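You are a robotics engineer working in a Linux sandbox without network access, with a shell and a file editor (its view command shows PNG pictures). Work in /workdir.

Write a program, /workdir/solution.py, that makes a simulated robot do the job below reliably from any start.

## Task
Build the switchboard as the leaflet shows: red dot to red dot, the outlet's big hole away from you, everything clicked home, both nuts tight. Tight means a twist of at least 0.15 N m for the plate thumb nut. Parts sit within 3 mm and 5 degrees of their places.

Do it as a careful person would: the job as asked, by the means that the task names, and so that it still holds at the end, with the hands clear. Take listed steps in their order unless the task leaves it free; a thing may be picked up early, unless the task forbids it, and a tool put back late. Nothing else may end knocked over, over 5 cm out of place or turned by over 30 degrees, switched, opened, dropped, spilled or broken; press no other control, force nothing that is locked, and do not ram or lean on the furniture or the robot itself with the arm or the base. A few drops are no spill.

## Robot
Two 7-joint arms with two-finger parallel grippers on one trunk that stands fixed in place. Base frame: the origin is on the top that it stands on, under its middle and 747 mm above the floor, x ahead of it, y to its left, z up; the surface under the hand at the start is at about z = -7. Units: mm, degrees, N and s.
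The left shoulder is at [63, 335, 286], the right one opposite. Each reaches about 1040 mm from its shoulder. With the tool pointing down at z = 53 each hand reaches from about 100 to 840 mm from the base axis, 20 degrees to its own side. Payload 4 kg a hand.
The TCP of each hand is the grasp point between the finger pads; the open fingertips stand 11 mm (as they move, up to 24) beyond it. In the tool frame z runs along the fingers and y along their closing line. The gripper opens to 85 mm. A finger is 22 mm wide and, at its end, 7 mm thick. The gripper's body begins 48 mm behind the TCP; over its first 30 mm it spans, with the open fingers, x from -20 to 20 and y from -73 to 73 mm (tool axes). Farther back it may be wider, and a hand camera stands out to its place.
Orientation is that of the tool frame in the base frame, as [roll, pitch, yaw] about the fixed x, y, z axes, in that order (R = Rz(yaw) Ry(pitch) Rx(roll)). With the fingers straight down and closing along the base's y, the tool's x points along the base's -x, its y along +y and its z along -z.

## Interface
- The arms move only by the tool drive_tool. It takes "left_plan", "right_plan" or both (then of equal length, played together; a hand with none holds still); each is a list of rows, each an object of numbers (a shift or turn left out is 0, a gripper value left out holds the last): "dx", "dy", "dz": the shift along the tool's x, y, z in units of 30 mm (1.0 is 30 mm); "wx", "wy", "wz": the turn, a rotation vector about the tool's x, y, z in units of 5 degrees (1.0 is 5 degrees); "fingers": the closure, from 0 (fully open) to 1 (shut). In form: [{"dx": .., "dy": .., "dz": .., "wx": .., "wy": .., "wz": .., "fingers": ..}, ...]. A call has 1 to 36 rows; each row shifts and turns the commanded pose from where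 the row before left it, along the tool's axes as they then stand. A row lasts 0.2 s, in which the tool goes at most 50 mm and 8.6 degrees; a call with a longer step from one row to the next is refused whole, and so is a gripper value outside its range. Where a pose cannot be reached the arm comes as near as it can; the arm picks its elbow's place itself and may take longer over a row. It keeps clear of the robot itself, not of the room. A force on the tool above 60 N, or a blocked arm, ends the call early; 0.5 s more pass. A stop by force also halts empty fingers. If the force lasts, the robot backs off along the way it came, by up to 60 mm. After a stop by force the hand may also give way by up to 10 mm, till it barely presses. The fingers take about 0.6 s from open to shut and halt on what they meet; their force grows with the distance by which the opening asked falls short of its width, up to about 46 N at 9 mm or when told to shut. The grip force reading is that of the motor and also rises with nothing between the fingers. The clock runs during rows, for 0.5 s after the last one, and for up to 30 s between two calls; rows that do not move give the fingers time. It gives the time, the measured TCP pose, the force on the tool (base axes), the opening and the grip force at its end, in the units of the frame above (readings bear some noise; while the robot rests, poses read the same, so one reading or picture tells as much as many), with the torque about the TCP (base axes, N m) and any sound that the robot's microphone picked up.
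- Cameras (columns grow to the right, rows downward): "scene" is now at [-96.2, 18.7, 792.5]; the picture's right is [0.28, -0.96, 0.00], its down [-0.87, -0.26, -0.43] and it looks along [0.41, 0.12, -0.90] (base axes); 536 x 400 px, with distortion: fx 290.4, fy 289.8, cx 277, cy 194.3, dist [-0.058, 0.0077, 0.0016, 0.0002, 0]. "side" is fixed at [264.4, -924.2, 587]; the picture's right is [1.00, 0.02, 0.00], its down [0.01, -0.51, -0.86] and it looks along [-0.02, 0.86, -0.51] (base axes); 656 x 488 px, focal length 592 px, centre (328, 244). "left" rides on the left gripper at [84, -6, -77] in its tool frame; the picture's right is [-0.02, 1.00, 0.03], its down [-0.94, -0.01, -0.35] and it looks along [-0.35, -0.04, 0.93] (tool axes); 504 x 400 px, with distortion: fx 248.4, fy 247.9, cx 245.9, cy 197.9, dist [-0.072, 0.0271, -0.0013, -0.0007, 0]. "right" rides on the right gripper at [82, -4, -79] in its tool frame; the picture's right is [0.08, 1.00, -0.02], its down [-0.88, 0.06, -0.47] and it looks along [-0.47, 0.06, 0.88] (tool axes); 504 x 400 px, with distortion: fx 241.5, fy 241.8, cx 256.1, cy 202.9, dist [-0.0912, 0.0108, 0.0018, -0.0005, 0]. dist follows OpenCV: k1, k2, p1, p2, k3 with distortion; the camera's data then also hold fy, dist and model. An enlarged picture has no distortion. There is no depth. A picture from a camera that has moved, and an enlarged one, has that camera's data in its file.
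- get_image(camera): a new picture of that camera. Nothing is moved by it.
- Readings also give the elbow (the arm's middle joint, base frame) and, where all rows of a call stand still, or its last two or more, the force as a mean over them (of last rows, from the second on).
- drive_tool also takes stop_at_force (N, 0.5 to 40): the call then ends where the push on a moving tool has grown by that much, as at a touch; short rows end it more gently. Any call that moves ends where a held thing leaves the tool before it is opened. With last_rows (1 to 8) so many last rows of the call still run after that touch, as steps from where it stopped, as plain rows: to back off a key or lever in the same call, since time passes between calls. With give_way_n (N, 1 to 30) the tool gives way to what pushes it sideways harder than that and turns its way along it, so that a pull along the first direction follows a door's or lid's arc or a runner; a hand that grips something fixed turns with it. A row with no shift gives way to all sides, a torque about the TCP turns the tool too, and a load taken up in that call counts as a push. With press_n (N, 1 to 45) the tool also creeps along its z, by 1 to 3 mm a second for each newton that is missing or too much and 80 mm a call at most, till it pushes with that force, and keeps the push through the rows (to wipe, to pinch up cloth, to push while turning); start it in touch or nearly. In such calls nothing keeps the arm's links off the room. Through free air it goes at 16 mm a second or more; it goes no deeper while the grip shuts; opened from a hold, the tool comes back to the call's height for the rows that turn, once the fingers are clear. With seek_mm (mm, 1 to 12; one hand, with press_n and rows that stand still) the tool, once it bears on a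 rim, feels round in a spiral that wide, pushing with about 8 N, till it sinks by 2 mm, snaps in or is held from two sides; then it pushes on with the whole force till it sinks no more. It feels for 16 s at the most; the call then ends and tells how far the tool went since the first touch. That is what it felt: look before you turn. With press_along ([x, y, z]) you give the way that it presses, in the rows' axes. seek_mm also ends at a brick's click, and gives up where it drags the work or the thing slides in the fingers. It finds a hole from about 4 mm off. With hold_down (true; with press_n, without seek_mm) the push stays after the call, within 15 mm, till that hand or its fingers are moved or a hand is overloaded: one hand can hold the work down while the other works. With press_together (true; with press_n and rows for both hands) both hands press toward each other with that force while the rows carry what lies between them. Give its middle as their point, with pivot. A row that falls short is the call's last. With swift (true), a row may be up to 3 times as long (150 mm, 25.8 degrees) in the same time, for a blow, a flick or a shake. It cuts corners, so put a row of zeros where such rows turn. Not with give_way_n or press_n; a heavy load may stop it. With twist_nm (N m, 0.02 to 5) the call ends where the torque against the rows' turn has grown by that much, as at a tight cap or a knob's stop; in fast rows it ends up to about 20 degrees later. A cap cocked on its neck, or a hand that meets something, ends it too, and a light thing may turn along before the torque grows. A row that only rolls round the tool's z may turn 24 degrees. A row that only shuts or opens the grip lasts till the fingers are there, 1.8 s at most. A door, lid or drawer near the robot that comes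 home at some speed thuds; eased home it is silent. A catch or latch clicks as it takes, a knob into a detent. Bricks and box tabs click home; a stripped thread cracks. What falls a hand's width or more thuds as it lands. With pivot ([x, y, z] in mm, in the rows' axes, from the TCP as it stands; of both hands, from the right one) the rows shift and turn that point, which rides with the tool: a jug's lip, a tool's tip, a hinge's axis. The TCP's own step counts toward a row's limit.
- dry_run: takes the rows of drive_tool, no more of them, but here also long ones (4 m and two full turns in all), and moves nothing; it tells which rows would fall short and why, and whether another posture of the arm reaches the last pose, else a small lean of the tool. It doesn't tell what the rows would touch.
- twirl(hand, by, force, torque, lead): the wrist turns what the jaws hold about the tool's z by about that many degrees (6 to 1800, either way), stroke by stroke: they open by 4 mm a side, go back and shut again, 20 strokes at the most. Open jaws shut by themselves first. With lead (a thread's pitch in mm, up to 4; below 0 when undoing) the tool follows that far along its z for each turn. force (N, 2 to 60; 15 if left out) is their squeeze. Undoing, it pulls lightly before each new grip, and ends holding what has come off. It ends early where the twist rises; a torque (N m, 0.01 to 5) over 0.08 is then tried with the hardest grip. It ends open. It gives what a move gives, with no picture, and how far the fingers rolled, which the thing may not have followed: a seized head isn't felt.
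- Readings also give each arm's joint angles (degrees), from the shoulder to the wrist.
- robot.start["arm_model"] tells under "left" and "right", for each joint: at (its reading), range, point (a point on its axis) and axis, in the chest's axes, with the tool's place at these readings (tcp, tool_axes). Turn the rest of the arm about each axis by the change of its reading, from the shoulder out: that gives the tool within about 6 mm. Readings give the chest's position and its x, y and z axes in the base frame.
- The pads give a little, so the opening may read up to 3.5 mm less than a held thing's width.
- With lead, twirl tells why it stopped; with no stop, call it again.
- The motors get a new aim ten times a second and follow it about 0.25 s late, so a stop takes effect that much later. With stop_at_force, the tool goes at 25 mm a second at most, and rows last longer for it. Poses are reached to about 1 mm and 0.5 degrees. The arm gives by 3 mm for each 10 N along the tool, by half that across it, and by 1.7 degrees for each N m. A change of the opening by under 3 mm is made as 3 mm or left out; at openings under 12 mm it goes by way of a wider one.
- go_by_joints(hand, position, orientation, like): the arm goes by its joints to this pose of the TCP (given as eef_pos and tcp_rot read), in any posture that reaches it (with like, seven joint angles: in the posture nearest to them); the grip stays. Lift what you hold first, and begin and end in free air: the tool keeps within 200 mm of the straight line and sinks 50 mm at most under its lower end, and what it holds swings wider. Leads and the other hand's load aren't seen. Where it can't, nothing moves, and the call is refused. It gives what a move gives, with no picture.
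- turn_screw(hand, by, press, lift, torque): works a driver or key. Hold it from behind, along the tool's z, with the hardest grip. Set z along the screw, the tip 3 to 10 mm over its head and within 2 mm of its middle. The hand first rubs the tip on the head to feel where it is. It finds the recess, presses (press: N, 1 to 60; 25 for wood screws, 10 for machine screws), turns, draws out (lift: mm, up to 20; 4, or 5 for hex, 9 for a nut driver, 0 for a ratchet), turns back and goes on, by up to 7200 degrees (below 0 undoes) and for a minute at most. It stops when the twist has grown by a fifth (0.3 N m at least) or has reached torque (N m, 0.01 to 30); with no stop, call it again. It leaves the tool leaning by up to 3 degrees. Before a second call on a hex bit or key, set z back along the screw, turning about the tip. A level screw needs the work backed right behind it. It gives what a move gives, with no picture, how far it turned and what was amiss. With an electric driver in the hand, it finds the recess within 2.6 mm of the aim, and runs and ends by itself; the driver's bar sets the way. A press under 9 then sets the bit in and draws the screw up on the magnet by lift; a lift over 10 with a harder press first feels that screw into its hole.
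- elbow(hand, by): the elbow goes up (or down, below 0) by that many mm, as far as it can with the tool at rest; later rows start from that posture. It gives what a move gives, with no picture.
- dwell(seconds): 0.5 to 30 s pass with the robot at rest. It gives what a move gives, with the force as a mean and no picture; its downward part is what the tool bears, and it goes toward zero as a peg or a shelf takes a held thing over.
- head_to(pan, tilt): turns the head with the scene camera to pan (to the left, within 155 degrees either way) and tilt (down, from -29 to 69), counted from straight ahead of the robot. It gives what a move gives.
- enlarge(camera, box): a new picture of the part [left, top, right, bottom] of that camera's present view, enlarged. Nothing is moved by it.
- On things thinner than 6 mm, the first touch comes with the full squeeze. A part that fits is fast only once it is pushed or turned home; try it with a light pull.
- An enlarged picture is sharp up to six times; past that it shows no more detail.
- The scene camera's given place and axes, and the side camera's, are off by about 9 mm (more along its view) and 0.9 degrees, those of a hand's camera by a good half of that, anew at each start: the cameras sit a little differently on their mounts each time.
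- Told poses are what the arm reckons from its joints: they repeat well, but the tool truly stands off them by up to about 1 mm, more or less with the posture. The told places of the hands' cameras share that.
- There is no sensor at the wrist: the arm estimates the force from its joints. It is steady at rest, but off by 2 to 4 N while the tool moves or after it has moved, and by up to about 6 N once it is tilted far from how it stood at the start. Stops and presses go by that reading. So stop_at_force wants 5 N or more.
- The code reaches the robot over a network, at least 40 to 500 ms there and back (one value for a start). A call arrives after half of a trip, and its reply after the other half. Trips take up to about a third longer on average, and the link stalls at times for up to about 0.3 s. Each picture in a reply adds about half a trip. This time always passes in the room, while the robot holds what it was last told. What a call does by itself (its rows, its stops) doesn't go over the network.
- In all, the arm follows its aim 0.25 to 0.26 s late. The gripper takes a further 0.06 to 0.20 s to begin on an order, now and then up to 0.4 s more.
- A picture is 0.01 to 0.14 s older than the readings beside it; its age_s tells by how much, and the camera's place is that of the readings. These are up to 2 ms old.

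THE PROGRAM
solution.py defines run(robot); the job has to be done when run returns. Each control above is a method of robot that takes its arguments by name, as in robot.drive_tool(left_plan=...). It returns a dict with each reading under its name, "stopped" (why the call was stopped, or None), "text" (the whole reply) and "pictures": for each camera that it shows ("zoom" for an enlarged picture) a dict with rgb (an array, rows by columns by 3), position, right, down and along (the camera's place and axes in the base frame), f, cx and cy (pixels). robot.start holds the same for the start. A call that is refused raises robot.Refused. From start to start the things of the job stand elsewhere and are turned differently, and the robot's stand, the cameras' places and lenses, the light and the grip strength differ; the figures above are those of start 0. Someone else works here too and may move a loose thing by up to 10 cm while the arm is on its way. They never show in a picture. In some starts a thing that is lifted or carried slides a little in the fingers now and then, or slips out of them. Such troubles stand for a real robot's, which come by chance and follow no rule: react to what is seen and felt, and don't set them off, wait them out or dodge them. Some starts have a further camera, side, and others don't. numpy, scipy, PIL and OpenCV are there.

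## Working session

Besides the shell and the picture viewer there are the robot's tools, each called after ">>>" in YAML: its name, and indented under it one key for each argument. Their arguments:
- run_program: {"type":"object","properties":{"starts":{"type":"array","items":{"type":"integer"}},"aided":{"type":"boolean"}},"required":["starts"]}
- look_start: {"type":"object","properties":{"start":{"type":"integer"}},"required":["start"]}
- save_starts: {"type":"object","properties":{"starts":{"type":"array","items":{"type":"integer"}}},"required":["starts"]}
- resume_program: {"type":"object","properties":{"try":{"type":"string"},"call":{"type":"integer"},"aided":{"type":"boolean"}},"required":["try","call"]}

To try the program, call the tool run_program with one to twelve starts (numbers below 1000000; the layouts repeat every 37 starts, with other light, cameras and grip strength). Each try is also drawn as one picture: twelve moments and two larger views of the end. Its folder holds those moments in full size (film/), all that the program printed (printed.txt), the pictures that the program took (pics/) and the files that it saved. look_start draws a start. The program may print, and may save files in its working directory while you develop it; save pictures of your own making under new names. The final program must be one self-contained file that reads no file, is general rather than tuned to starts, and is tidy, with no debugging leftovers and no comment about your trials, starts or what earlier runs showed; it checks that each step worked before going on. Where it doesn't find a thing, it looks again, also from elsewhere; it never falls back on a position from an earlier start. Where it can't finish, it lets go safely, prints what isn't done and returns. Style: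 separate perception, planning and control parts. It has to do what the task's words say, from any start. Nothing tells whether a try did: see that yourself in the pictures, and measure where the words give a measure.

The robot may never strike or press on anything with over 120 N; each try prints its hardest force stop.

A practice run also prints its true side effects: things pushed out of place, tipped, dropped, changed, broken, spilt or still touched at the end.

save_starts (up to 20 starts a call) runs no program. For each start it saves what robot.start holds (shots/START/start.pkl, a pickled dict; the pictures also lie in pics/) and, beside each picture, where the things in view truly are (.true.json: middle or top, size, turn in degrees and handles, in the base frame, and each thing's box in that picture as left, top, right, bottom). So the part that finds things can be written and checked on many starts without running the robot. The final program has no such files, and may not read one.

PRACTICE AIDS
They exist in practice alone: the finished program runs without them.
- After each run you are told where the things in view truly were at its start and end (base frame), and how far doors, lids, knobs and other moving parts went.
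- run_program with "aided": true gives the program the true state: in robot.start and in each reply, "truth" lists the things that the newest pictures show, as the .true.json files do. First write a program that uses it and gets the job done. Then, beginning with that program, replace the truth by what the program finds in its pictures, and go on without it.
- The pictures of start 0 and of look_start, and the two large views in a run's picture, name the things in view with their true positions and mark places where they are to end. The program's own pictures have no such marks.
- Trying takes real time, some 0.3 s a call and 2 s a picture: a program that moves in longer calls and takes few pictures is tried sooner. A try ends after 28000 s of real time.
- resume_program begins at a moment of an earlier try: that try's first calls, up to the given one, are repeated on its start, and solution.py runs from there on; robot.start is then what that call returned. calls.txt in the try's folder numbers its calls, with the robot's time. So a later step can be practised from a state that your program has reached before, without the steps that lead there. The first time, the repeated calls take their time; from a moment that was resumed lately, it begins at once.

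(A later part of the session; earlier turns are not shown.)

```bash
cd /workdir && cat src/f_survey.py src/q_look.py
```

```text
class Plan:
    """The table as seen from above, put together from several views. A rougher overview fills their gaps.

    `wall` is a pose on the table's far edge, with its x pointing into the wall behind it.
    """

    CELL = 2.0
    CORNER = np.float32([-300, -1150])
    SHAPE = (680, 1150)
    BANDS = [np.s_[row:row + 40] for row in range(0, 680, 40)]

    def __init__(self, views, level, overview=None):
        self.level, self.wall = level, overview.wall if overview else np.eye(4)
        shares = self.blend(views, self.points(level + 12), lambda view: [view.colours.table, view.colours.wood, 1])
        self.table, self.wood, self.other = shares[0], shares[1], shares[2] - shares[0] - shares[1]
        self.bare = self._bare(views)
        if overview:
            self.bare |= self.grown(overview.bare, -30)
        self.top = self.footprint(self.points()[largest_piece(self.bare)][::7])
        if not overview:
            box = self.locate(make_kinds(1.04)["box"], self.top)
            self.wall = straight_side(self.points()[self.bare & self.top][::5], heading(box[:3, 1]), 35)

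    @classmethod
    def cells(cls, points):
        """Row and column of points."""
        return (np.asarray(points)[..., :2] - cls.CORNER) / cls.CELL

    @classmethod
    def at(cls, layer, points):
        """What a layer holds under points."""
        cells = np.clip(cls.cells(points) + 0.5, 0, np.subtract(cls.SHAPE, 1)).astype(int)
        return layer[cells[..., 0], cells[..., 1]]

    @classmethod
    def points(cls, z=0.0):
        x, y = np.indices(cls.SHAPE, np.float32) * cls.CELL + cls.CORNER[:, None, None]
        return np.dstack([x, y, np.full_like(x, z)])

    @classmethod
    def footprint(cls, points):
        mask = np.zeros(cls.SHAPE, np.uint8)
        fill_hull(mask, cls.cells(points)[:, ::-1], 1)
        return mask > 0

    @classmethod
    def depth_in(cls, mask):
        """How many mm each cell lies inside a mask."""
        return cv2.distanceTransform(mask.astype(np.uint8), cv2.DIST_L2, 5) * cls.CELL

    @classmethod
    def grown(cls, mask, by):
        """A mask grown by so many mm, or shrunk if that is below 0."""
        return cls.depth_in(~mask) <= by if by > 0 else cls.depth_in(mask) > -by

    @classmethod
    def blend(cls, views, points, layers_of):
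        """What layers of the views show at these points, trusting steep views most; 0 where unseen."""
        sums = None
        for view in views:
            clear = view.clear.astype(np.float32)
            image = np.dstack([layer * clear for layer in layers_of(view)] + [clear])
            sums = np.zeros((*cls.SHAPE, image.shape[2]), np.float32) if sums is None else sums
            for rows in cls.BANDS:
                pixels = view.project(points[rows])
                weight = view.shows(pixels, 1) * unit(view.eye - points[rows])[..., 2] ** 8
                sums[rows] += view.sample(image, pixels) * weight[..., None]
            view.forget()
        *totals, trust = cv2.split(sums)
        return [np.where(trust > 0.02, total / (trust + 1e-9), 0) for total in totals]

    def _bare(self, views):
        """Where any view shows the bare table."""
        points = self.points(self.level)
        seen = np.zeros(self.SHAPE, bool)
        for view in views:
            table = ndimage.binary_erosion(view.colours.table > 0.7, np.ones((2, 2)))
            for rows in self.BANDS:
                pixels, steep = view.project(points[rows]), unit(view.eye - points[rows])[..., 2] > 0.45
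                seen[rows] |= view.pick(table, pixels) & view.shows(pixels, 1) & steep
            view.forget()
        return self.grown(self.grown(seen, -4), 4)

    def locate(self, kind, ground, taken=()):
        """The pose, at height 0, at which a long thing's top view best matches what lies on some ground."""
        free = ground.copy()
        for part in taken:
            free &= ~self.footprint(part.corners)
        layers = [cv2.pyrDown(layer * free) for layer in (self.table, self.wood, self.other)]
        half = int(kind.size[0] / self.CELL / 4) + 8
        best = (-np.inf, None)
        for yaw in heading(self.wall[:3, 0]) + np.arange(-195.0, 15.0, 1.5):
            drawing = np.zeros((4 * half + 1,) * 2, np.uint8)
            for solid in kind.solids:
                cells = apply(turn(z=yaw), solid.corners)[:, 1::-1] / self.CELL + 2 * half
                fill_hull(drawing, cells, 1 if solid.colour == "wood" else 2)
            solid, around = drawing > 0, self.grown(drawing > 0, 14) & (drawing == 0)
            patterns = [around / around.sum(), (drawing == 1) / solid.sum(), (drawing == 2) / solid.sum()]
            score = sum(cv2.filter2D(layer, -1, 4 * cv2.pyrDown(pattern), borderType=cv2.BORDER_CONSTANT)
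                        for layer, pattern in zip(layers, patterns)) - 1
            if score.max() > best[0]:
                cell = np.unravel_index(score.argmax(), score.shape)
                best = (score.max(), shift(*(self.CORNER + 2 * self.CELL * np.array(cell))) @ turn(z=yaw))
        return best[1]

    def furniture(self, known):
        """Heights of what isn't of the kit: rests, leaflet, clutter, the wall and the robot's trunk."""
        explained = ~self.grown(self.top, -15)
        for corners in [part.corners for part in known] + [solid.corners for solid in TRUNK]:
            explained |= self.footprint(corners)
        explained = self.grown(explained, 5)
        to_wall, beyond = depth_from(self.wall, self.points()), self.depth_in(~self.top)
        heights = np.where(to_wall < 20, 2000, np.clip(2 * (beyond - 100), 0, 250)).astype(np.float32)
        heights[(self.wood > 0.4) & ~explained] = 11
        ahead = (self.points()[..., 0] > 200) | (to_wall < 230)
        bulky = self.grown(self.grown(~self.bare & ~explained & ahead, -30), 45) & ~self.bare
        pieces, count = ndimage.label(bulky & ~explained)
        for piece in range(1, count + 1):
            heights = np.maximum(heights, self._bulk_heights(self.points()[pieces == piece]))
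        return stand_on(heights + np.float32(self.level), np.eye(4), TRUNK)

    def _bulk_heights(self, points):
        """A wide thing is taken to slope up from its front edge, like the leaflet; a small one is a lump."""
        area = self.grown(self.footprint(points), 6)
        if np.ptp(points @ self.wall[:3, 1]) < 250:
            return area * np.float32(100 if len(points) > 700 else 0)
        front = straight_side(points[::3], heading(-self.wall[:3, 0]), 45)
        return (area * np.clip(1.6 * (depth_from(front, self.points()) + 10), 0, 280)).astype(np.float32)


def depth_from(side, points):
    """How far points lie on the inner side of a straight side."""
    return (side[:3, 3] - points) @ side[:3, 0]


def straight_side(points, bearing, spread):
    """The straightest side of a patch that faces about so, as a pose on that side whose x points out of the patch."""
    sides = turns(np.outer(bearing + np.arange(-spread, spread, 0.5), UP))
    reach = points @ sides[:, :3, 0].T
    outmost = np.percentile(reach, 99.7, axis=0)
    best = np.argmax(np.sum(reach > outmost - 10, axis=0))
    return sides[best] @ shift(outmost[best])


def largest_piece(mask):
    pieces, _ = ndimage.label(mask)
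    return pieces == np.argmax(np.bincount(pieces.ravel())[1:]) + 1


def stand_on(heights, pose, solids):
    """Raises a plan of heights to the tops of these solids."""
    for solid in solids:
        corners = apply(pose, solid.corners)
        cells = Plan.cells(corners)
        low = np.maximum(cells.min(axis=0).astype(int), 0)
        high = np.maximum(cells.max(axis=0).astype(int) + 2, 0)
        patch = heights[low[0]:high[0], low[1]:high[1]]
        if patch.size:
            tops = np.full(patch.shape, -np.inf, np.float32)
            fill_hull(tops, (cells - low)[:, ::-1], float(corners[:, 2].max()))
            np.maximum(patch, tops, out=patch)
    return heights


def red_dot_first(views, part):
    """A long part's pose, turned so that its red dot is where the views show it, or else where they can't."""
    dot = next(solid for solid in part.kind.solids if solid.colour == "red").corners.mean(axis=0)
    ring = np.array([turn(z=angle)[:3, 0] for angle in range(0, 360, 30)])

    def redness(pose):
        facing, steps = [view for view in views if angle_between(view.eye - apply(pose, dot), pose[:3, 2]) < 76], []
        for view in facing:
            pixels = view.project(apply(pose, dot + np.array([2.0, 7.0])[:, None, None] * ring))
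            if view.shows(pixels, 1).all():
                inner, outer = np.median(view.sample(view.colours.green + view.colours.blue / 2, pixels), axis=1)
                steps.append(outer - inner)
        return np.percentile(steps, 75) if steps else 0.1 if facing else 0.04

    faces = part.pose, part.pose @ shift(*2 * part.kind.middle) @ turn(x=180)
    return max((face @ turn(z=angle) for face in faces for angle in (0, 180)), key=redness)


class Crew:
    """Both arms. One works at a time, while the other waits out at its own side."""

    def __init__(self, link, wall):
        self.link = link
        self.arms = [Arm(link, name, wall) for name in HANDS]
        self.scene = None
        self.working = None

    def unfold(self):
        """Brings the arms from any posture to where they wait."""
        for arm in self.arms:
            arm.move(shift(z=max(400 - arm.aim[2, 3], 0)) @ arm.aim)
            arm.set_fingers(85)
        for arm in sorted(self.arms, key=lambda arm: arm.side * arm.aim[1, 3]):
            bearing = min(20, arm.parking - 15)
            arm.take_posture(sweep_pose(arm, bearing, 400))
            arm.swing(bearing, arm.parking)

    def engage(self, arm):
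        """Makes room for an arm, or for none."""
        if self.working not in (arm, None):
            self.park(self.working)
        self.working = arm
        return arm

    def park(self, arm):
        goal, room = sweep_pose(arm, arm.parking), Room(self.scene)
        if not arm.travel(goal, room) and not any(arm.travel(sweep_pose(arm, bearing), room) and arm.travel(goal, room)
                                                  for bearing in (0, -45, 45)):
            arm.take_posture(shift(z=max(330 - arm.aim[2, 3], 0)) @ arm.aim)
            arm.take_posture(goal)

    def by_ease(self, point):
        """The arms, first the one that gets to a point more easily."""
        def cost(arm):
            distance = norm((point - arm.model.shoulder)[:2])
            return max(distance - 480, 0) + 0.5 * max(250 - distance, 0) + 70 * (arm is not self.working)

        return sorted(self.arms, key=cost)


def look_over(link):
    """A rough plan of the table from the head's camera, for which no arm has to move."""
    views = []
    for pan in (30, -30, 0):
        link.call("head_to", pan=pan, tilt=64)
        views.append(View(link.call("get_image", camera="scene")["pictures"]["scene"]))
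    palette = Palette(views)
    for view in views:
        view.palette = palette
        view.cover(np.eye(4), TRUNK + SHOULDERS)
    return Plan(views, -5.0)


class Lookout:
    """Moves the hands' cameras about to find and measure things."""

    def __init__(self, crew, overview):
        self.crew, self.overview = crew, overview
        self.offsets = itertools.cycle((11, 5, -5))

    @property
    def scene(self):
        return self.crew.scene

    def sweep(self, arm, offset=0):
        """Wide views from an arc about the arm's column."""
        self.crew.engage(None)
        views, bearing, widest = [], arm.parking, min(115 + offset, widest_bearing(arm))
        for stop in np.linspace(widest, offset - 60, 5 + max(widest, 0) // 27):
            arm.swing(bearing, stop)
            views.append(arm.photograph())
            bearing = stop
        self.crew.working = arm
        if not arm.palette:
            arm.swing(bearing, arm.parking)
            self.crew.working, arm.palette = None, Palette(views)
            for view in views:
                view.palette = arm.palette
                view.cover(np.eye(4), TRUNK + SHOULDERS)
        return views

    def visit(self, arm, room, poses, target, span):
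        """A view of the target from the first of these poses that the arm gets to."""
        for pose in poses[:40:4]:
            if self.crew.engage(arm).travel(pose, room):
                return arm.photograph(target, span)
        raise NoView(f"the {arm.name} hand finds no view of the place")

    def look_at(self, target, span, earlier):
        """A view of span mm about a target, from another direction than the earlier ones."""
        room = Room(self.scene)
        for arm in self.crew.by_ease(target):
            poses = Viewpoints(arm, room, target, (max(200, 0.7 * span), 340)).unlike(earlier, target)
            with contextlib.suppress(NoView):
                return self.visit(arm, room, poses, target, span)
        raise NoView("no hand finds a view of the place")

    def look_round(self, target, span, count, earlier=()):
        """So many views of a target from different directions, with the earlier ones."""
        views = list(earlier)
        while len(views) < count:
            views.append(self.look_at(target, span, views))
        return views

    def look_at_ends(self, pose, x, z, span):
        """Two views of each end of a long thing."""
        ends = apply(pose, [(-x, 0, 0), (x, 0, 0)]) + z * UP
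        side = self.crew.working.side if self.crew.working else 1
        return [view for end in sorted(ends, key=lambda end: -side * end[1]) for view in self.look_round(end, span, 2)]

    def survey(self):
        """Finds the table, the box and the kit, and calibrates the cameras on the way."""
        sweeps = [self.sweep(arm) for arm in self.crew.arms]
        views = sum(sweeps, [])
        self.crew.scene = rough_scene(Plan(views, self.overview.level, self.overview))
        label_height = self.calibrate()
        for arm, sweep in zip(self.crew.arms, sweeps):
            arm.calibration.correct(sweep)
        plan = Plan(views, label_height - BOARD_HEIGHT, self.overview)
        self.crew.scene = rough_scene(plan)
        pose, scale = self.find_box()
        plan.level = pose[2, 3] - (BOX_HEIGHT + BOARD_HEIGHT) * scale
        self.crew.scene = Scene(plan, make_kinds(scale), pose)
        self.find_long_parts(plan, plan.top)
        self.find_small_parts(views)
        if self.scene.missing(long=False) or self.scene.missing(long=True):
            self.search_table()

    def calibrate(self):
        """Finds how the arms and their cameras truly sit from the lettering on the board, and gives its height."""
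        arms, room = self.crew.arms, Room(self.scene)
        label = min((self.scene.box.pose @ shift(place * PITCH, LETTERING_Y, -BOX_HEIGHT) for place in (-3, 3.8)),
                    key=lambda pose: abs(pose[1, 3]))
        target, views = label[:3, 3], [[] for _ in arms]
        for count in (12, 17, 24):
            for arm, own in zip(arms, views):
                choice = Viewpoints(arm, room, target + 3 * UP, (150, 350), 32)
                while len(own) < count:
                    own.append(self.visit(arm, room, choice.most_varied(own) if own else choice.unlike(own, target),
                                          target, 150))
            calibrations, height, error = calibrate([arm.model for arm in arms], views, label)
            log('calib', *((c.mount[:3, 3], turn_of(c.mount), (c.zeros * 100).astype(int)) for c in calibrations), round(height, 2), round(error, 2))
            if error < 0.6:
                for arm, calibration in zip(arms, calibrations):
                    arm.calibration = calibration
                return height
        raise Trouble("the cameras couldn't be calibrated")

    def find_box(self):
        """The box's pose and the kit's scale."""
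        views = []
        for x in (165, 150, 180):
            views += self.look_at_ends(self.scene.box.pose, x, 26, 170)
            support, pose, scale = measure_box(views, self.scene.box.pose)
            log('box', pose[:3, 3], round(heading(pose[:3, 0]), 2), round(scale, 4), round(support, 2))
            if support > 0.88 - len(views) / 50:
                return pose, scale
        raise Trouble("the box wasn't found")

    def find_long_parts(self, plan, ground):
        guesses = []
        for kind in self.scene.missing(long=True):
            pose = plan.locate(kind, ground, self.scene.parts + guesses)
            guesses.append(Part(kind, shift(z=self.scene.level + 6) @ pose))
        self.scene.furnish(plan, guesses)
        for guess in guesses:
            with contextlib.suppress(NoView):
                if not self.inspect_long(guess):
                    self.search_long(guess, self.look_round(guess.middle + 15 * UP, 420, 3))
        self.scene.furnish(plan)

    def find_small_parts(self, views, near=None):
        """Inspects what the views show of missing small parts, the clearest places first, from side to side."""
        places = self.scene.odd_places(views) if self.scene.missing(long=False) else []
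        places = [place for place in places if near is None or norm(place - near) < 220]
        patience = len(self.scene.false_places) + 6
        while places and self.scene.missing(long=False) and len(self.scene.false_places) < patience:
            wanted = -sum(self.scene.surplus(kind.name) for kind in self.scene.missing(long=False))
            side = self.crew.working.side if self.crew.working else 1
            batch = sorted(places[:wanted], key=lambda place: -side * place[1])
            self.scene.false_places += [place for place in batch if not self.inspect_small(place)]
            del places[:wanted]

    def inspect_long(self, guess):
        """Looks closely at the ends of a long part, and tells whether it was found there."""
        views = self.scene.dress(self.look_at_ends(guess.pose, 140 * guess.kind.scale, 12, 130))
        return self.scene.note(measure_long_part(views, guess))

    def search_long(self, part, views):
        """Inspects the place near a long part's last one where wide views seem to show it."""
        self.inspect_long(Part(part.kind, find_long_part(self.scene.dress(views), part, self.scene.heights())))

    def inspect_small(self, place):
        """Looks closely at a place, and tells whether a small part was found there."""
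        kinds, wanted = self.scene.small_kinds, self.scene.missing(long=False)
        try:
            views = self.scene.dress(self.look_round(place + 12 * UP, 85, 2))
            sighting = recognise(views, kinds, wanted, place)
            if not sighting.sure and sighting.match > 0.1 and sighting.support > 0.2:
                views = self.scene.dress(self.look_round(place + 12 * UP, 100, 3, views))
                sighting = recognise(views, kinds, wanted, place, anyhow=True)
        except NoView:
            return False
        return self.scene.note(sighting)

    def search_near(self, part):
        """Looks for a lost part about the place where it last was."""
        target = part.middle
        target[2] = Plan.at(self.scene.supports(), target) + 15
        if not part.kind.long:
            views = self.scene.dress(self.look_round(target, 110, 2))
            sighting = follow_down(views, part, np.clip(part.middle[2] - target[2] + 15, 0, 60), (3, 3, 4, 5, 5, 5))
            if sighting.support > 0.8 and sighting.match > 0.05 and self.scene.note(sighting):
                return
        views = self.look_round(target, 420, 3)
        self.scene.forget_moved(views)
        if part.kind.long:
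            self.search_long(part, views)
        self.find_small_parts(views, target)

    def search_table(self):
        """Looks over the whole table again, from other places than before, and for long parts also on the box."""
        offset = next(self.offsets)
        views = [view for arm in self.crew.arms for view in self.sweep(arm, offset)]
        self.scene.forget_moved(views)
        self.scene.parts = [part for part in self.scene.parts if part.fitted or self.scene.surplus(part.kind.name) <= 0]
        if self.scene.missing(long=True):
            self.find_long_parts(Plan(views, self.scene.level, self.overview), self.scene.top & ~self.scene.tall)
        for kind in self.scene.missing(long=True):
            self.search_near(Part(kind, self.scene.box.pose))
        self.find_small_parts(views)

    def find(self, name):
        """The loose parts of a kind. What is lost is first looked for nearby, then everywhere."""
        while self.scene.lost:
            part = self.scene.lost.pop()
            if self.scene.surplus(part.kind.name) < 0:
                self.search_near(part)
        if not self.scene.loose(name):
            self.search_table()
        if not self.scene.loose(name):
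            self.scene.reconsider(name)
        if not self.scene.loose(name):
            raise Trouble(f"the {name} is nowhere to be seen")
        return self.scene.loose(name)

    def measure(self, part, base):
        """A sighting of a part from close by, about where it is thought to be on a base, which is measured too."""
        if part.kind.long:
            views = self.look_at_ends(part.pose, 150 * part.kind.scale, 26, 130)
        else:
            views = self.look_round(part.middle + 15 * UP, 100, 2)
        self.scene.align(views, base)
        if part.kind.name in DOT_X:
            part.pose = red_dot_first(views, part)
        slack = (2, 2, 3, 4, 1, 0.5) if part.kind.long else (2, 2, 3, 4, 4, 3)
        return follow(self.scene.dress(views, part), part, slack, part.pose)

    def measure_modules(self, parts):
        """Sightings of some neighbouring modules in the grid, which is measured too."""
        views = self.look_round(np.mean([part.middle for part in parts], axis=0) + 15 * UP, 125, 3)
        self.scene.align(views, "grid")
        return [follow(self.scene.dress(views, part), part, (1, 1, 5, 6, 3, 1), part.pose) for part in parts]
```

```bash
cd /workdir && cat src/l_room.py src/p_arm.py
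```

```text
class Room:
    """How high things stand at each place of the table."""

    WRIST = np.outer(np.linspace(-175, -340, 8), UP)

    def __init__(self, scene, without=None):
        self.level, self.heights = scene.level, scene.heights(without)
        self._grown = {}

    def headroom(self, points, radius):
        """How far points are above all that stands within radius of them."""
        if radius not in self._grown:
            steps = round(radius / Plan.CELL)
            square = round(0.41 * steps)
            cross = cv2.getStructuringElement(cv2.MORPH_CROSS, (3, 3))
            self._grown[radius] = cv2.dilate(cv2.dilate(self.heights, cross, iterations=steps - square),
                                             np.ones((2 * square + 1,) * 2))
        return points[..., 2] - Plan.at(self._grown[radius], points)

    def finger_room(self, poses, width, radius=2):
        return self.headroom(apply(poses, hand_points(round(width))[0]), radius).min(axis=-1)

    def hand_room(self, poses, width):
        """Room to spare under the hand's body and the wrist."""
        return np.minimum(self.headroom(apply(poses, hand_points(round(width))[1]), 6).min(axis=-1) - 5,
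                          self.headroom(apply(poses, self.WRIST), 58).min(axis=-1) - 55)

    def spare(self, poses, width, load=None):
        """Room under all of the hand and under what it holds."""
        spare = np.minimum(self.finger_room(poses, width, 6), self.hand_room(poses, width) + 5)
        if load:
            spare = np.minimum(spare, self.headroom(apply(poses @ load.within, load.kind.skin), 6).min(axis=-1))
        return spare

    def in_sight(self, eyes, target):
        """Whether nothing stands between eyes and a target, or the top of what stands there."""
        target = target - min(self.headroom(target, 2), 0) * UP
        line = target + (eyes - target)[:, None] * np.linspace(0.05, 1, 60)[:, None]
        return self.headroom(line, 2).min(axis=-1) > 0


def routes(arm, room, goal):
    """Ways for an arm's tool to a goal that clear the room, the lowest first.

    Each follows the joints from one posture to the other, so that none runs into a stop,
    and begins and ends straight up or down.
    """
    model, start = arm.model, arm.aim
    (posture, unturned), strains = model.postures(np.array([goal, shift(*goal[:3, 3] - start[:3, 3]) @ start]))
    if strains[0] == np.inf:
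        return
    first, last = model.stretched(arm.joints), model.stretched(posture)
    high_ways = []
    for vias in [[], [first], [last], [first, last]] + [[unturned]] * bool(arm.load and strains[1] < np.inf):
        poses = joint_path(model, [arm.joints, *vias, posture], start, goal)
        natural = np.maximum(poses[:, 2, 3], min(start[2, 3], goal[2, 3]))
        least = poses[:, 2, 3] - room.spare(poses, arm.width, arm.load) + 12
        least[[0, -1]] = np.maximum(least, natural)[[0, -1]]
        if least.max() > 550:
            continue
        for floor in [least] * bool(arm.load) + [np.maximum(least, natural)]:
            way = [*lifted(poses, floor, 25.0 if arm.load else 40.0), goal]
            if arm.load and near_upper_arms(model, apply(way @ arm.load.within, arm.load.kind.skin)):
                continue
            if least.max() < max(start[2, 3], goal[2, 3]) + 70:
                yield way
            else:
                high_ways.append((floor.max(), way))
    yield from (way for _, way in sorted(high_ways, key=lambda entry: entry[0]))


def near_upper_arms(model, points):
    """Whether any point is in the cones over the columns. The robot doesn't keep what it holds off its arms."""
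    to_column = norm(np.abs(points[..., :2] - [model.shoulder[0], 0]) - [0, abs(model.shoulder[1])])
    return np.any(to_column < np.minimum(0.45 * points[..., 2], 170))


def joint_path(model, postures, start, goal):
    """Closely spaced tool poses through some postures, made to begin at start and end at goal."""
    poses = model.forward(np.vstack([np.linspace(before, after, int(40 * model.effort(before, after)) + 2)
                                     for before, after in zip(postures, postures[1:])]))
    share = np.linspace(0, 1, len(poses))[:, None]
    off = inverse(poses[[0, -1]]) @ np.array([start, goal])
    weights = np.hstack([1 - share, share])
    return poses @ turns(weights @ turn_of(off), weights @ off[:, :3, 3])


def lifted(poses, floor, step):
    """The poses in steps of about one row, at heights that rise once over a floor and sink again."""
    def steps():
        between = inverse(poses[:-1]) @ poses[1:]
        return norm(between[:, :3, 3]), norm(turn_of(between))

    lengths, angles = steps()
    way = np.append(0, np.cumsum(lengths + 2 * angles))
    heights = np.max(floor - 0.6 * np.maximum(np.abs(way[:, None] - way) - 25, 0), axis=1)
    poses = poses.copy()
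    poses[:, 2, 3] = np.minimum(np.maximum.accumulate(heights), np.maximum.accumulate(heights[::-1])[::-1])
    lengths, angles = steps()
    rows = np.append(0, np.cumsum(np.maximum(lengths / step, angles / 7.5) + 1e-6))
    marks = np.interp(np.linspace(0, rows[-1], int(rows[-1]) + 2), rows, np.arange(len(rows)))[1:-1]
    between = [blend(poses[int(mark)], poses[int(mark) + 1], mark % 1) for mark in marks]
    return [poses[0], poses[0], *between, poses[-1], poses[-1]]


class Viewpoints:
    """A spread of tool poses from which an arm's camera has a free view of a target."""

    def __init__(self, arm, room, target, distances, lowest_angle=24.0):
        draw = functools.partial(np.random.default_rng(0).uniform, size=1200)
        angles = np.column_stack([draw(0, 360), draw(155, 205), draw(-28, 32)])
        poses = poses_of(Rotation.from_euler("ZXY", angles, degrees=True))
        slopes = np.tan(np.radians([draw(-lowest_angle, -2), draw(-26, 26), draw(45, 45)])).T
        outward = -np.einsum("nij,nj->ni", poses[:, :3, :3], unit(slopes))
        eyes = target + outward * draw(*distances)[:, None]
        poses[:, :3, 3] = eyes - poses[:, :3, :3] @ arm.lens.eye
        postures, strain = arm.model.postures(poses)
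        strain += np.abs(postures[:, 2]) / 2 + np.maximum(12 - postures[:, 1], 0)
        strain += np.maximum(postures[:, 0] - 70, 0) / 2 + np.maximum(postures[:, 3] - 125, 0)
        good = np.flatnonzero((strain < 60) & (outward[:, 2] > 0.55) & (poses[:, 2, 3] > room.level + 90)
                              & ((poses[:, 0, 3] > -30) | (arm.side * poses[:, 1, 3] > 330))
                              & (norm(poses[:, :2, 3] - arm.model.shoulder[:2]) > 150) & room.in_sight(eyes, target))
        body = apply(poses[good], hand_points(85)[1][::4])
        good = good[(room.finger_room(poses[good], 85, 6) > 25) & (room.hand_room(poses[good], 85) > 20)
                    & (room.headroom(body, 24).min(axis=-1, initial=99) > 10)]
        self.arm, self.poses, self.postures, self.strain = arm, poses[good], postures[good], strain[good]
        self.outward, self.eyes = outward[good], eyes[good]

    def ranked(self, penalty):
        """The poses, those first that are soon reached and have a low penalty."""
        cost = self.arm.model.effort(self.arm.joints, self.postures) + 0.06 * self.strain + penalty
        return self.poses[np.argsort(cost)]

    def unlike(self, views, target):
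        """Steep poses first if there are no views yet, else those from a new direction."""
        if not views:
            return self.ranked(0.3 * np.maximum(angle_between(self.outward, UP) - 12, 0))
        novelty = np.min([angle_between(self.outward, view.eye - target) for view in views], axis=0)
        return self.ranked(0.4 * np.maximum(42 - novelty, 0))

    def most_varied(self, views):
        """Poses that differ most from these views in place and in turn."""
        axes = (self.poses @ self.arm.lens.pose)[:, :3, :3]
        novelty = np.min([norm(self.eyes - view.eye) / 3 + angle_between(axes[..., 2], view.pose[:3, 2])
                          + angle_between(axes[..., 0], view.pose[:3, 0]) / 2 for view in views], axis=0)
        return self.ranked(-0.15 * novelty)


def sweep_pose(arm, bearing, height=330.0):
    """A pose high over the table, so many degrees round to the arm's own side."""
    place = arm.model.shoulder + 380 * turn(z=arm.side * bearing)[:3, 0]
    return pointing_down([*place[:2], height], arm.side * (bearing + 90))


def widest_bearing(arm):
    """How far round to its own side an arm can sweep without coming near the wall."""
    for bearing in range(-50, 130, 2):
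        if depth_from(arm.model.wall, apply(sweep_pose(arm, bearing), hand_points(85)[1])).min() < 70:
            break
    return bearing


# =============================================================================
# Control
# =============================================================================

class Link:
    """The robot, its latest readings, and a count of the catches heard to snap in, less those that popped out."""

    def __init__(self, robot):
        self.robot, self.reading, self.snaps = robot, dict(robot.start), 0

    def call(self, control, **arguments):
        try:
            reply = getattr(self.robot, control)(**arguments)
        except self.robot.Refused as refusal:
            raise Trouble(f"{control} was refused: {refusal}") from None
        self.reading.update(reply)
        heard = str(reply.get("heard"))
        self.snaps += heard.count("snap") + heard.count("click") - heard.count("pop")
        return reply


def rows_between(poses):
    """The rows of drive_tool that lead through these poses."""
    rows = []
    for before, after in zip(poses, poses[1:]):
        step = inverse(before) @ after
        values = np.append(step[:3, 3] / 30, turn_of(step) / 5)
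        rows.append(dict(zip(("dx", "dy", "dz", "wx", "wy", "wz"), values.tolist())))
    return rows


class Arm:
    """One arm with its gripper and camera. `aim` is the pose that it was last told, `load` its grasp."""

    MOST_ROWS = 36
    SQUEEZE = 8.5

    def __init__(self, link, name, wall):
        self.link, self.name = link, name
        self.side = 1 if name == "left" else -1
        self.model = ArmModel(link.reading["arm_model"][name], shift(*link.reading["chest position"]), wall)
        self.parking = min(widest_bearing(self), 90)
        self.calibration = Calibration(self.model)
        self.lens = View(link.call("get_image", camera=name)["pictures"][name])
        self.lens.pose = inverse(self.pose) @ self.lens.told
        self.palette = None
        self.aim = self.pose
        self.load = None

    def read(self, what):
        return np.array(self.link.reading[f"{self.name}_{what}"], float)

    @property
    def pose(self):
        told = shift(*self.read("eef_pos"))
        told[:3, :3] = Rotation.from_euler("xyz", self.read("tcp_rot"), degrees=True).as_matrix()
        return self.calibration.bias(self.joints[None])[0] @ told

    @property
    def joints(self):
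        return self.read("joint angles")

    @property
    def width(self):
        return float(self.read("width"))

    @property
    def held(self):
        """The part in the hand, where it is now."""
        return Part(self.load.kind, self.pose @ self.load.within)

    def photograph(self, point=None, span=None):
        """An undistorted view: all that the camera sees, or span mm about a point."""
        size = self.lens.size
        middle = half = size / 2
        if point is not None:
            local = apply(self.lens.pose @ inverse(self.pose @ self.lens.pose @ self.calibration.mount), point)
            half = half * np.clip(span * self.lens.focal[0] / self.lens.depth(local) / size[1], 1 / 6, 1)
            middle = np.clip(self.lens.project(local), half, size - half)
        box = np.rint([*(middle - half), *(middle + half)]).astype(int).tolist()
        picture = self.link.call("enlarge", camera=self.name, box=box)["pictures"]["zoom"]
        view = View(picture, self.joints, self.palette)
        self.calibration.correct([view])
        view.cover(self.pose, finger_shape(round(self.width), 1.0 if self.load else 3.0))
        if self.palette:
            view.cover(np.eye(4), TRUNK + SHOULDERS)
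        return view

    def drive(self, rows, **options):
        """Plays rows, and tells why they were stopped, if they were."""
        stopped = self.link.call("drive_tool", **{f"{self.name}_plan": rows}, **options)["stopped"]
        if stopped:
            self.aim = self.pose
        if self.load and not self.load.agrees_with(self.width):
            self.aim = self.pose
            raise Trouble(f"the {self.load.kind.name} slipped in the {self.name} hand")
        return stopped

    def can_follow(self, poses):
        stride = len(poses) // (self.MOST_ROWS - 8) + 1
        rows = rows_between([self.aim, *poses[:-7:stride], *poses[-7:]])
        try:
            reply = self.link.call("dry_run", **{f"{self.name}_plan": rows})
        except Trouble:
            return False
        return f"{self.name} hand would fall short" not in reply

    def move(self, *poses, step=45.0):
        """Goes through the poses in free air, at most step mm in a row, and no farther once it is off its way."""
        path = subdivide([self.aim, *poses], step, 8.3)
        rows = rows_between(path + path[-1:])
        for first in range(0, len(rows), self.MOST_ROWS):
            if np.any(np.greater(gap(self.pose, path[first]), (20, 6))):
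                break
            stopped = self.drive(rows[first:first + self.MOST_ROWS])
            if stopped:
                raise Trouble(f"the {self.name} arm stopped: {stopped}")
        self.arrive(path[-1])

    def arrive(self, goal):
        distance, angle = gap(self.pose, goal)
        self.aim = goal if distance < 4 and angle < 1.2 else self.pose
        if distance > 12 or angle > 4:
            raise Trouble(f"the {self.name} hand ended {distance:.0f} mm and {angle:.0f} degrees short")

    def trim(self, goal, angle=0.5):
        """Goes to a pose nearby, and makes up for what it misses it by."""
        for _ in range(4):
            self.aim = blend(self.aim, self.pose, 0.6)
            self.move(goal, step=10)
            if np.all(np.less(gap(self.pose, goal), (0.9, angle))):
                break

    def travel(self, goal, room, then=()):
        """Goes to a pose, clear of the room, if it can go on from there through the poses `then`."""
        self.raise_elbow()
        self.step_aside(room)
        for way in routes(self, room, goal):
            if self.can_follow([*way, *then]):
                self.move(*way)
                self.unwind(room)
                return True
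        return False

    def step_aside(self, room):
        """Rises and moves away from anything tall that the hand has come too near to."""
        raised = shift(z=60) @ self.aim
        if room.spare(raised, self.width, self.load) < 0:
            poses = np.array([shift(*reach * turn(z=bearing)[:3, 0]) @ raised
                              for reach in (15, 30, 60) for bearing in range(0, 360, 30)])
            for pose in poses[(room.spare(poses, self.width, self.load) > 12)][:5]:
                if self.can_follow([raised, pose]):
                    self.move(raised, pose, step=20)
                    break

    def raise_elbow(self):
        """Takes out the sag that the elbow gathers on the arm's ways."""
        (posture,), (strain,) = self.model.postures(self.aim[None])
        sag = self.model.elbow_height(posture) - self.model.elbow_height(self.joints)
        if strain < np.inf and sag > 30:
            with contextlib.suppress(Trouble):
                self.link.call("elbow", hand=self.name, by=float(sag))

    def unwind(self, room):
        """Takes out the twist that the upper arm gathers on its ways, if there is room to."""
        self.raise_elbow()
        (posture,), (strain,) = self.model.postures(self.aim[None])
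        if strain < np.inf and not self.load and abs(posture[2] - self.joints[2]) > 30:
            sway = joint_path(self.model, [self.joints, posture], self.aim, self.aim)
            if room.spare(sway, self.width).min() > 15 and norm(sway[:, :3, 3] - self.aim[:3, 3]).max() < 60:
                with contextlib.suppress(Trouble):
                    self.take_posture(self.aim)

    def feel(self, goal, step=1.5, force=6.0):
        """Goes toward a pose till it meets something, and tells whether it did."""
        start = self.aim
        path = subdivide([start, goal], max(step, gap(start, goal)[0] / (self.MOST_ROWS - 2)), 2.0)
        if not self.drive(rows_between(path + path[-1:]), stop_at_force=force):
            self.arrive(goal)
            return False
        way = goal[:3, 3] - start[:3, 3]
        self.aim = blend(start, goal, way @ (self.pose[:3, 3] - start[:3, 3]) / (way @ way))
        return True

    def press(self, force, goal=None, **options):
        """Presses straight down, for a moment or on the way to a goal, and eases off again."""
        down, still = (-UP @ self.aim[:3, :3]).tolist(), [{"dx": 0.0}] * 7
        rows = still if goal is None else rows_between(subdivide([self.aim, goal], 2.0, 2.0))
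        self.drive(rows, press_n=force, press_along=down, **options)
        self.drive(still, press_n=4, press_along=down)
        self.aim = self.pose

    def rise(self, height, step=15.0):
        self.move(shift(z=height) @ self.aim, step=step)

    def set_fingers(self, width):
        """A stop by force halts the fingers, so they are then told again."""
        for _ in range(3):
            if not self.drive([{"fingers": float(np.clip(1 - width / 85, 0, 1))}, {"dx": 0.0}]):
                break

    def squeeze(self, width):
        """Grips a thing of some width hard, but so that the fingers don't slam shut onto it if it gets away."""
        self.set_fingers(width - self.SQUEEZE)

    def screw(self, angle, torque):
        """Screws on what lies between the fingers. Tells how far they rolled, and why they stopped, if they did."""
        reply = self.link.call("twirl", hand=self.name, by=angle, force=20, torque=torque, lead=LEAD)
        self.aim = self.pose
        return abs(float(reply.get("fingers rolled", 0))), reply["stopped"]

    def swing(self, start, end):
        """Goes round the column from one bearing to another, high over the table."""
        bearings = np.linspace(start, end, int(abs(end - start) / 6.5) + 2)
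        self.move(*(sweep_pose(self, bearing) for bearing in bearings[1:]))

    def take_posture(self, pose):
        """Goes by the joints to the easiest posture at a pose."""
        angles = Rotation.from_matrix(pose[:3, :3]).as_euler("xyz", degrees=True)
        self.link.call("go_by_joints", hand=self.name, position=pose[:3, 3].tolist(),
                       orientation=angles.tolist(), like=self.model.postures(pose[None])[0][0].tolist())
        self.arrive(pose)
```

```bash
cd /workdir && python - <<'E'
import cv2, numpy as np
ims=[cv2.imread(f'runs/070_start35/pics/00{i}_scene.png') for i in (2,6,4)]
s=cv2.resize(cv2.imread('runs/070_start35/pics/000_side.png'),(536,400))
cv2.imwrite('tmp/m.png', cv2.resize(np.vstack([np.hstack(ims[:2]),np.hstack([ims[2],s])]),None,fx=1.5,fy=1.5))
E
cat dev/data.py | head -80; cat dev/rec.py
```

```text
import sys,pickle,time; sys.path.insert(0,'/workdir/tmp'); sys.path.insert(0,'/workdir/dev')
from lib import *
np.set_printoptions(precision=2,suppress=True,linewidth=200)
def load(run):
    L={}
    for l in pickle.load(open(f'/workdir/runs/{run}/log.pkl','rb')):
        if l['name']:
            l['pic']['rgb']=cv2.imread(f"/workdir/runs/{run}/my_{l['name']}.png")[...,::-1].copy(); L[l['name']]=l
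    return L
def draw(o,pose,scale=1.0):
    im=o.view.rgb[...,::-1].copy()
    for p,f,w in zip(o.pixels(pose,scale),o.found,o.weight):
        cv2.circle(im,tuple(np.rint(p*16).astype(int)),16,(0,255,0) if norm(p-f)<1.5 and w>0.15 else (0,0,255),-1,cv2.LINE_AA,4)
    return im
def sheet(ims,cols,out='/workdir/tmp/m.png',scale=1.0):
    h=max(i.shape[0] for i in ims);w=max(i.shape[1] for i in ims)
    M=np.zeros((h*((len(ims)+cols-1)//cols),w*cols,3),np.uint8)
    for k,i in enumerate(ims): M[k//cols*h:k//cols*h+i.shape[0],k%cols*w:k%cols*w+i.shape[1]]=i
    cv2.imwrite(out,cv2.resize(M,None,fx=scale,fy=scale,interpolation=cv2.INTER_AREA))
def measure(views,build,dims,pose,reaches=(3,2,1.5,1,0.8,0.6),scale=1.0,view_sigma=0.3):
    """multi view fit of pose, dims and small per-view camera shifts"""
    names=list(dims);d0=np.array([dims[n] for n in names],float)
    x=np.concatenate([np.zeros(6),d0,np.zeros(3*len(views))]);base=[v.pose.copy() for v in views];n=len(names)
    def unpack(x):
        for i,v in enumerate(views): v.pose=shift(*x[6+n+3*i:9+n+3*i])@base[i]
        return pose@shift(*x[:3])@turn(*x[3:6]),[s.scaled(scale) for s in build(**dict(zip(names,x[6:6+n])))]
    for reach in reaches:
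        P,S=unpack(x);O=[Outline(v,P,S) for v in views]
        for o in O:o.search(P,reach)
        def res(x):
            P,S=unpack(x);out=[];off=np.cumsum([0]+[len(s.core) for s in S]);C=np.vstack([s.core for s in S])
            for o in O:
                i,a,b=o.rows[:,6:9].astype(int).T;t=o.rows[:,9:]
                o.rows[:,:3]=C[off[i]+a]*(1-t)+C[off[i]+b]*t
                e=o.errors(P);c=reach/4
                out.append(np.sqrt(o.weight)*e/np.sqrt(1+(e/c)**2))
            return np.concatenate(out+[(x[6:6+n]-d0)*0.05,x[6+n:]*0.3/view_sigma])
        x=least_squares(res,x,max_nfev=12).x;res(x)
    P,S=unpack(x)
    return P,dict(zip(names,x[6:6+n].round(2).tolist())),O,x[6+n:].reshape(-1,3)
def views(run,pick=lambda r:True):
    out=[];f=open(f'/workdir/runs/{run}/views.pkl','rb')
    while True:
        try: r=pickle.load(f)
        except EOFError: break
        if not pick(r): continue
        r['pic']['rgb']=cv2.imread(f"/workdir/runs/{run}/v{r['id']:04d}.png")[...,::-1].copy()
        v=View(r['pic'],r.get('joints'));v.pose=r['pose'] if 'pose' in r else v.told@r['correction'];v.cover(r['tool'],finger_shape(round(r['width']),3.0));v.rec=r;v.id=r['id'];out.append(v)
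    return out
def with_palette(V,n=10):
    for h in HANDS:
        W=[v for v in V if v.rec['arm']==h];p=Palette(W[:n])
        for v in W: v.palette=p
    for v in V: v.cover(np.eye(4),TRUNK+SHOULDERS)
    return V
import types
def rviews(run,ids):
    """views of a full run with their scene"""
    V=views(run,(lambda r:r['id'] in ids) if not callable(ids) else ids)
    for v in V:
        r=v.rec;v.palette=r['palette'] and types.SimpleNamespace(**r['palette']);v.clear[:]=True;v.cover(r['tool'],finger_shape(round(r['width']),1.0 if r['load'] else 3.0));v.cover(np.eye(4),TRUNK+SHOULDERS)
        if r['scale']:
            v.K=kinds_at(r['scale']);v.parts=[Part(v.K[n],p,f) for n,p,f in r['parts']];v.others=[(p.pose,p.kind.solids) for p in v.parts]
    return V
kinds_at=functools.cache(make_kinds)
def show(v,kind,pose):
    o=Outline(v,pose,kind.solids);o.search(pose,0.8);return draw(o,pose)
def state(run,call):
    """crew with scene and arms as at the last saved state up to a call"""
    import glob
    f=[g for g in sorted(glob.glob(f'/workdir/runs/{run}/s[0-9]*.pkl')) if int(g[-8:-4])<=call][-1];S=pickle.load(open(f,'rb'));st=pickle.load(open(f'/workdir/runs/{run}/start.pkl','rb'));M=np.load(f'/workdir/runs/{run}/maps.npz')
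    import os;wf=f'/workdir/runs/{run}/wall.npy';wall=np.load(wf) if os.path.exists(wf) else shift(850)
    sc=Scene.__new__(Scene);sc.level=S['level'];sc.kinds=kinds_at(S['scale']);sc.furniture,sc.top,sc.free=M['furniture'],M['top'],M['free']
    sc.parts=[Part(sc.kinds[n],p,f) for n,p,f in S['parts']];sc.lost=[Part(sc.kinds[n],p,f) for n,p,f in S['lost']];sc.box=sc.parts[0];sc.false_places=[];arms=[]
    for h,sd in zip(HANDS,(1,-1)):
        d=S['arms'][h];a=types.SimpleNamespace(name=h,side=sd,model=ArmModel(st['arm_model'][h],shift(*st['chest position']),wall),joints=d['joints'],aim=d['aim'],pose=d['aim'],width=85,load=None,palette=types.SimpleNamespace(**d['palette']))
        a.lens=types.SimpleNamespace(pose=d['lens'],eye=d['lens'][:3,3]);arms.append(a)
    c=Crew.__new__(Crew);c.arms=arms;c.scene=sc;c.working=next((a for a in arms if a.name==S['working']),None);return c
def heightmap(sc,out='/workdir/tmp/m.png',marks=()):
    h=sc.heights()-sc.level;im=cv2.applyColorMap((np.sqrt(h.clip(0,300)/300)*255).astype(np.uint8),cv2.COLORMAP_JET);im[~sc.top]//=2


# ---- development only: log and record views
import sys as _sys, pickle as _pickle, time as _time, builtins as _b, resource as _res, traceback as _tb
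_out=open('out.txt','w',buffering=1); np.set_printoptions(suppress=True,precision=1,linewidth=200)
_LINK=[None];_VIEWS=open('views.pkl','wb');_N=[0];_TRUTH=[[]];_CREW=[None]
_NAME={'fuse module':'fuse','indicator module':'indicator','outlet module':'outlet','switch module':'switch','bell push module':'bell push','fan regulator module':'regulator','fuse carrier':'carrier','regulator cap':'cap','plate thumb nut':'nut','module grid':'grid','face plate':'plate'}
_CAP=[4500,7,0]
_acc=Fitter.accept
def _ac(self,part,step): _acc(self,part,step);_CAP[2]=0;log('ACCEPT',step.name)
Fitter.accept=_ac
def log(*a):
    t=_LINK[0].reading['time'] if _LINK[0] else 0
    _b.print(f'[{t:.0f} c{_N[0]}]',*a,file=_out)
def print(*a):
    log('PRINT',*a);_CAP[2]+=1
    if _sys.exception() and not isinstance(_sys.exception(),Trouble): log(_tb.format_exc())
    if not str(a[0]).startswith('Trying'): _b.print(*a)
def check(s):
    m=apply(s.pose,s.kind.middle)
    if not _TRUTH[0]: return ''
    t=min(_TRUTH[0],key=lambda t:norm(m-t['centre']));n=_NAME.get(t['name'],t['name'])
    return f"T{'' if n==s.kind.name else ' WRONG '+n} {m-t['centre']} tilt {t.get('tilt')}" if norm(m-t['centre'])<25 else 'T none'
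_call=Link.call
def _c(self,control,**k):
    _LINK[0]=self;_N[0]+=1
    if self.reading['time']>_CAP[0] or _CAP[2]>_CAP[1]: raise SystemExit('dev cap')
    try: r=_call(self,control,**k)
    except Trouble as e: log(' REFUSED',str(e)[:200]);raise
    self.last=r
    if r.get('truth') is not None and r.get('pictures'):
        t=r['truth'];_TRUTH[0]=t['things'] if isinstance(t,dict) else t
    if control not in('enlarge','get_image','dry_run'):
        ex=[x[:230] for x in r['text'].split('\n') if x and not x.startswith(('left_','right_','chest','head pan','time','left j','right j','truth','stops so far'))]
        if ex: log('  ..',*ex)
    return r
Link.call=_c
_photo=Arm.photograph
def _p(self,*a,**k):
    v=_photo(self,*a,**k);v.id=_N[0];r=self.link.last
    cv2.imwrite(f'v{v.id:04d}.png',v.rgb[...,::-1],[cv2.IMWRITE_PNG_COMPRESSION,1])
    f=_sys._getframe(1);tag=[]
    while f and len(tag)<8: tag.append(f.f_code.co_name);f=f.f_back
    sc=_CREW[0].scene if _CREW[0] else None
    _pickle.dump(dict(id=v.id,arm=self.name,tag=tag,pic={k:x for k,x in r['pictures']['zoom'].items() if k!='rgb'},tool=self.pose,width=self.width,joints=self.joints,pose=v.pose,args=a,truth=r.get('truth'),time=self.link.reading['time'],
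      load=self.load and (self.load.kind.name,self.load.within),scale=sc and sc.box.kind.scale,level=sc and sc.level,parts=sc and [(p.kind.name,p.pose,p.fitted) for p in sc.parts],palette=self.palette and vars(self.palette)),_VIEWS);_VIEWS.flush()
    return v
Arm.photograph=_p
_move=Arm.move
def _m(self,*a,**k):
    try: _move(self,*a,**k)
    finally: log(' mv',self.name,_sys._getframe(1).f_code.co_name,len(a),self.pose[:3,3],'err',self.pose[:3,3]-a[-1][:3,3],'%.2f'%gap(self.pose,a[-1])[1],self.joints.astype(int))
Arm.move=_m
_tp=Arm.take_posture
def _t(self,p):
    _tp(self,p);log(' posture',self.name,self.joints.astype(int),'err',self.pose[:3,3]-p[:3,3])
Arm.take_posture=_t
_cf=Arm.can_follow
def _f(self,poses):
    r=_cf(self,poses)
    if not r: log(' NOFOLLOW',self.name,len(poses),poses[-1][:3,3],str(self.link.last.get(f'{self.name} hand would fall short'))[:200])
    return r
Arm.can_follow=_f
_ci=Crew.__init__
def _i(self,link,wall): _ci(self,link,wall);_CREW[0]=self;np.save('wall.npy',wall);log('WALL',heading(wall[:3,0]),norm(wall[:3,3]),[a.parking for a in self.arms])
Crew.__init__=_i
def _state(name):
    c=_CREW[0];sc=c.scene
    _pickle.dump(dict(call=_N[0],scale=sc.box.kind.scale,level=sc.level,parts=[(p.kind.name,p.pose,p.fitted) for p in sc.parts],lost=[(p.kind.name,p.pose,p.fitted) for p in sc.lost],working=c.working and c.working.name,
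      arms={a.name:dict(mount=a.calibration.mount,zeros=a.calibration.zeros,palette=vars(a.palette),aim=a.aim,joints=a.joints,lens=a.lens.pose) for a in c.arms}),open(name,'wb'))
_adv=Fitter.advance
def _a(self,part,step,whim):
    if not hasattr(self,'saved'):
        self.saved=1;np.savez_compressed('maps.npz',furniture=self.scene.furniture,top=self.scene.top,free=self.scene.free)
    _state(f's{_N[0]:04d}.pkl')
    log('ADVANCE',step.name,part.middle,'rss',_res.getrusage(0).ru_maxrss//1024,'cpu',round(_time.process_time()))
    return _adv(self,part,step,whim)
Fitter.advance=_a
_cov=open('cov.txt','w',buffering=1);_mon=_sys.monitoring;_mon.use_tool_id(1,'cov');_SRC=open('solution.py').read().split('\n');_FN=run.__code__.co_filename
def _line(code,n):
    if code.co_filename==_FN: _cov.write(code.co_qualname.split('.<')[0]+'|'+_SRC[n-1].strip()+'\n')
    return _mon.DISABLE
_mon.register_callback(1,_mon.events.LINE,_line);_mon.set_events(1,_mon.events.LINE)
_run=run
def run(robot):
    _pickle.dump({k:v for k,v in robot.start.items() if k!='pictures'},open('start.pkl','wb'))
    try: _run(robot)
    except SystemExit: print('DEV CAP')
    except Exception: log(_tb.format_exc());raise
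    log('END rss',_res.getrusage(0).ru_maxrss//1024,'cpu',round(_time.process_time()))
```

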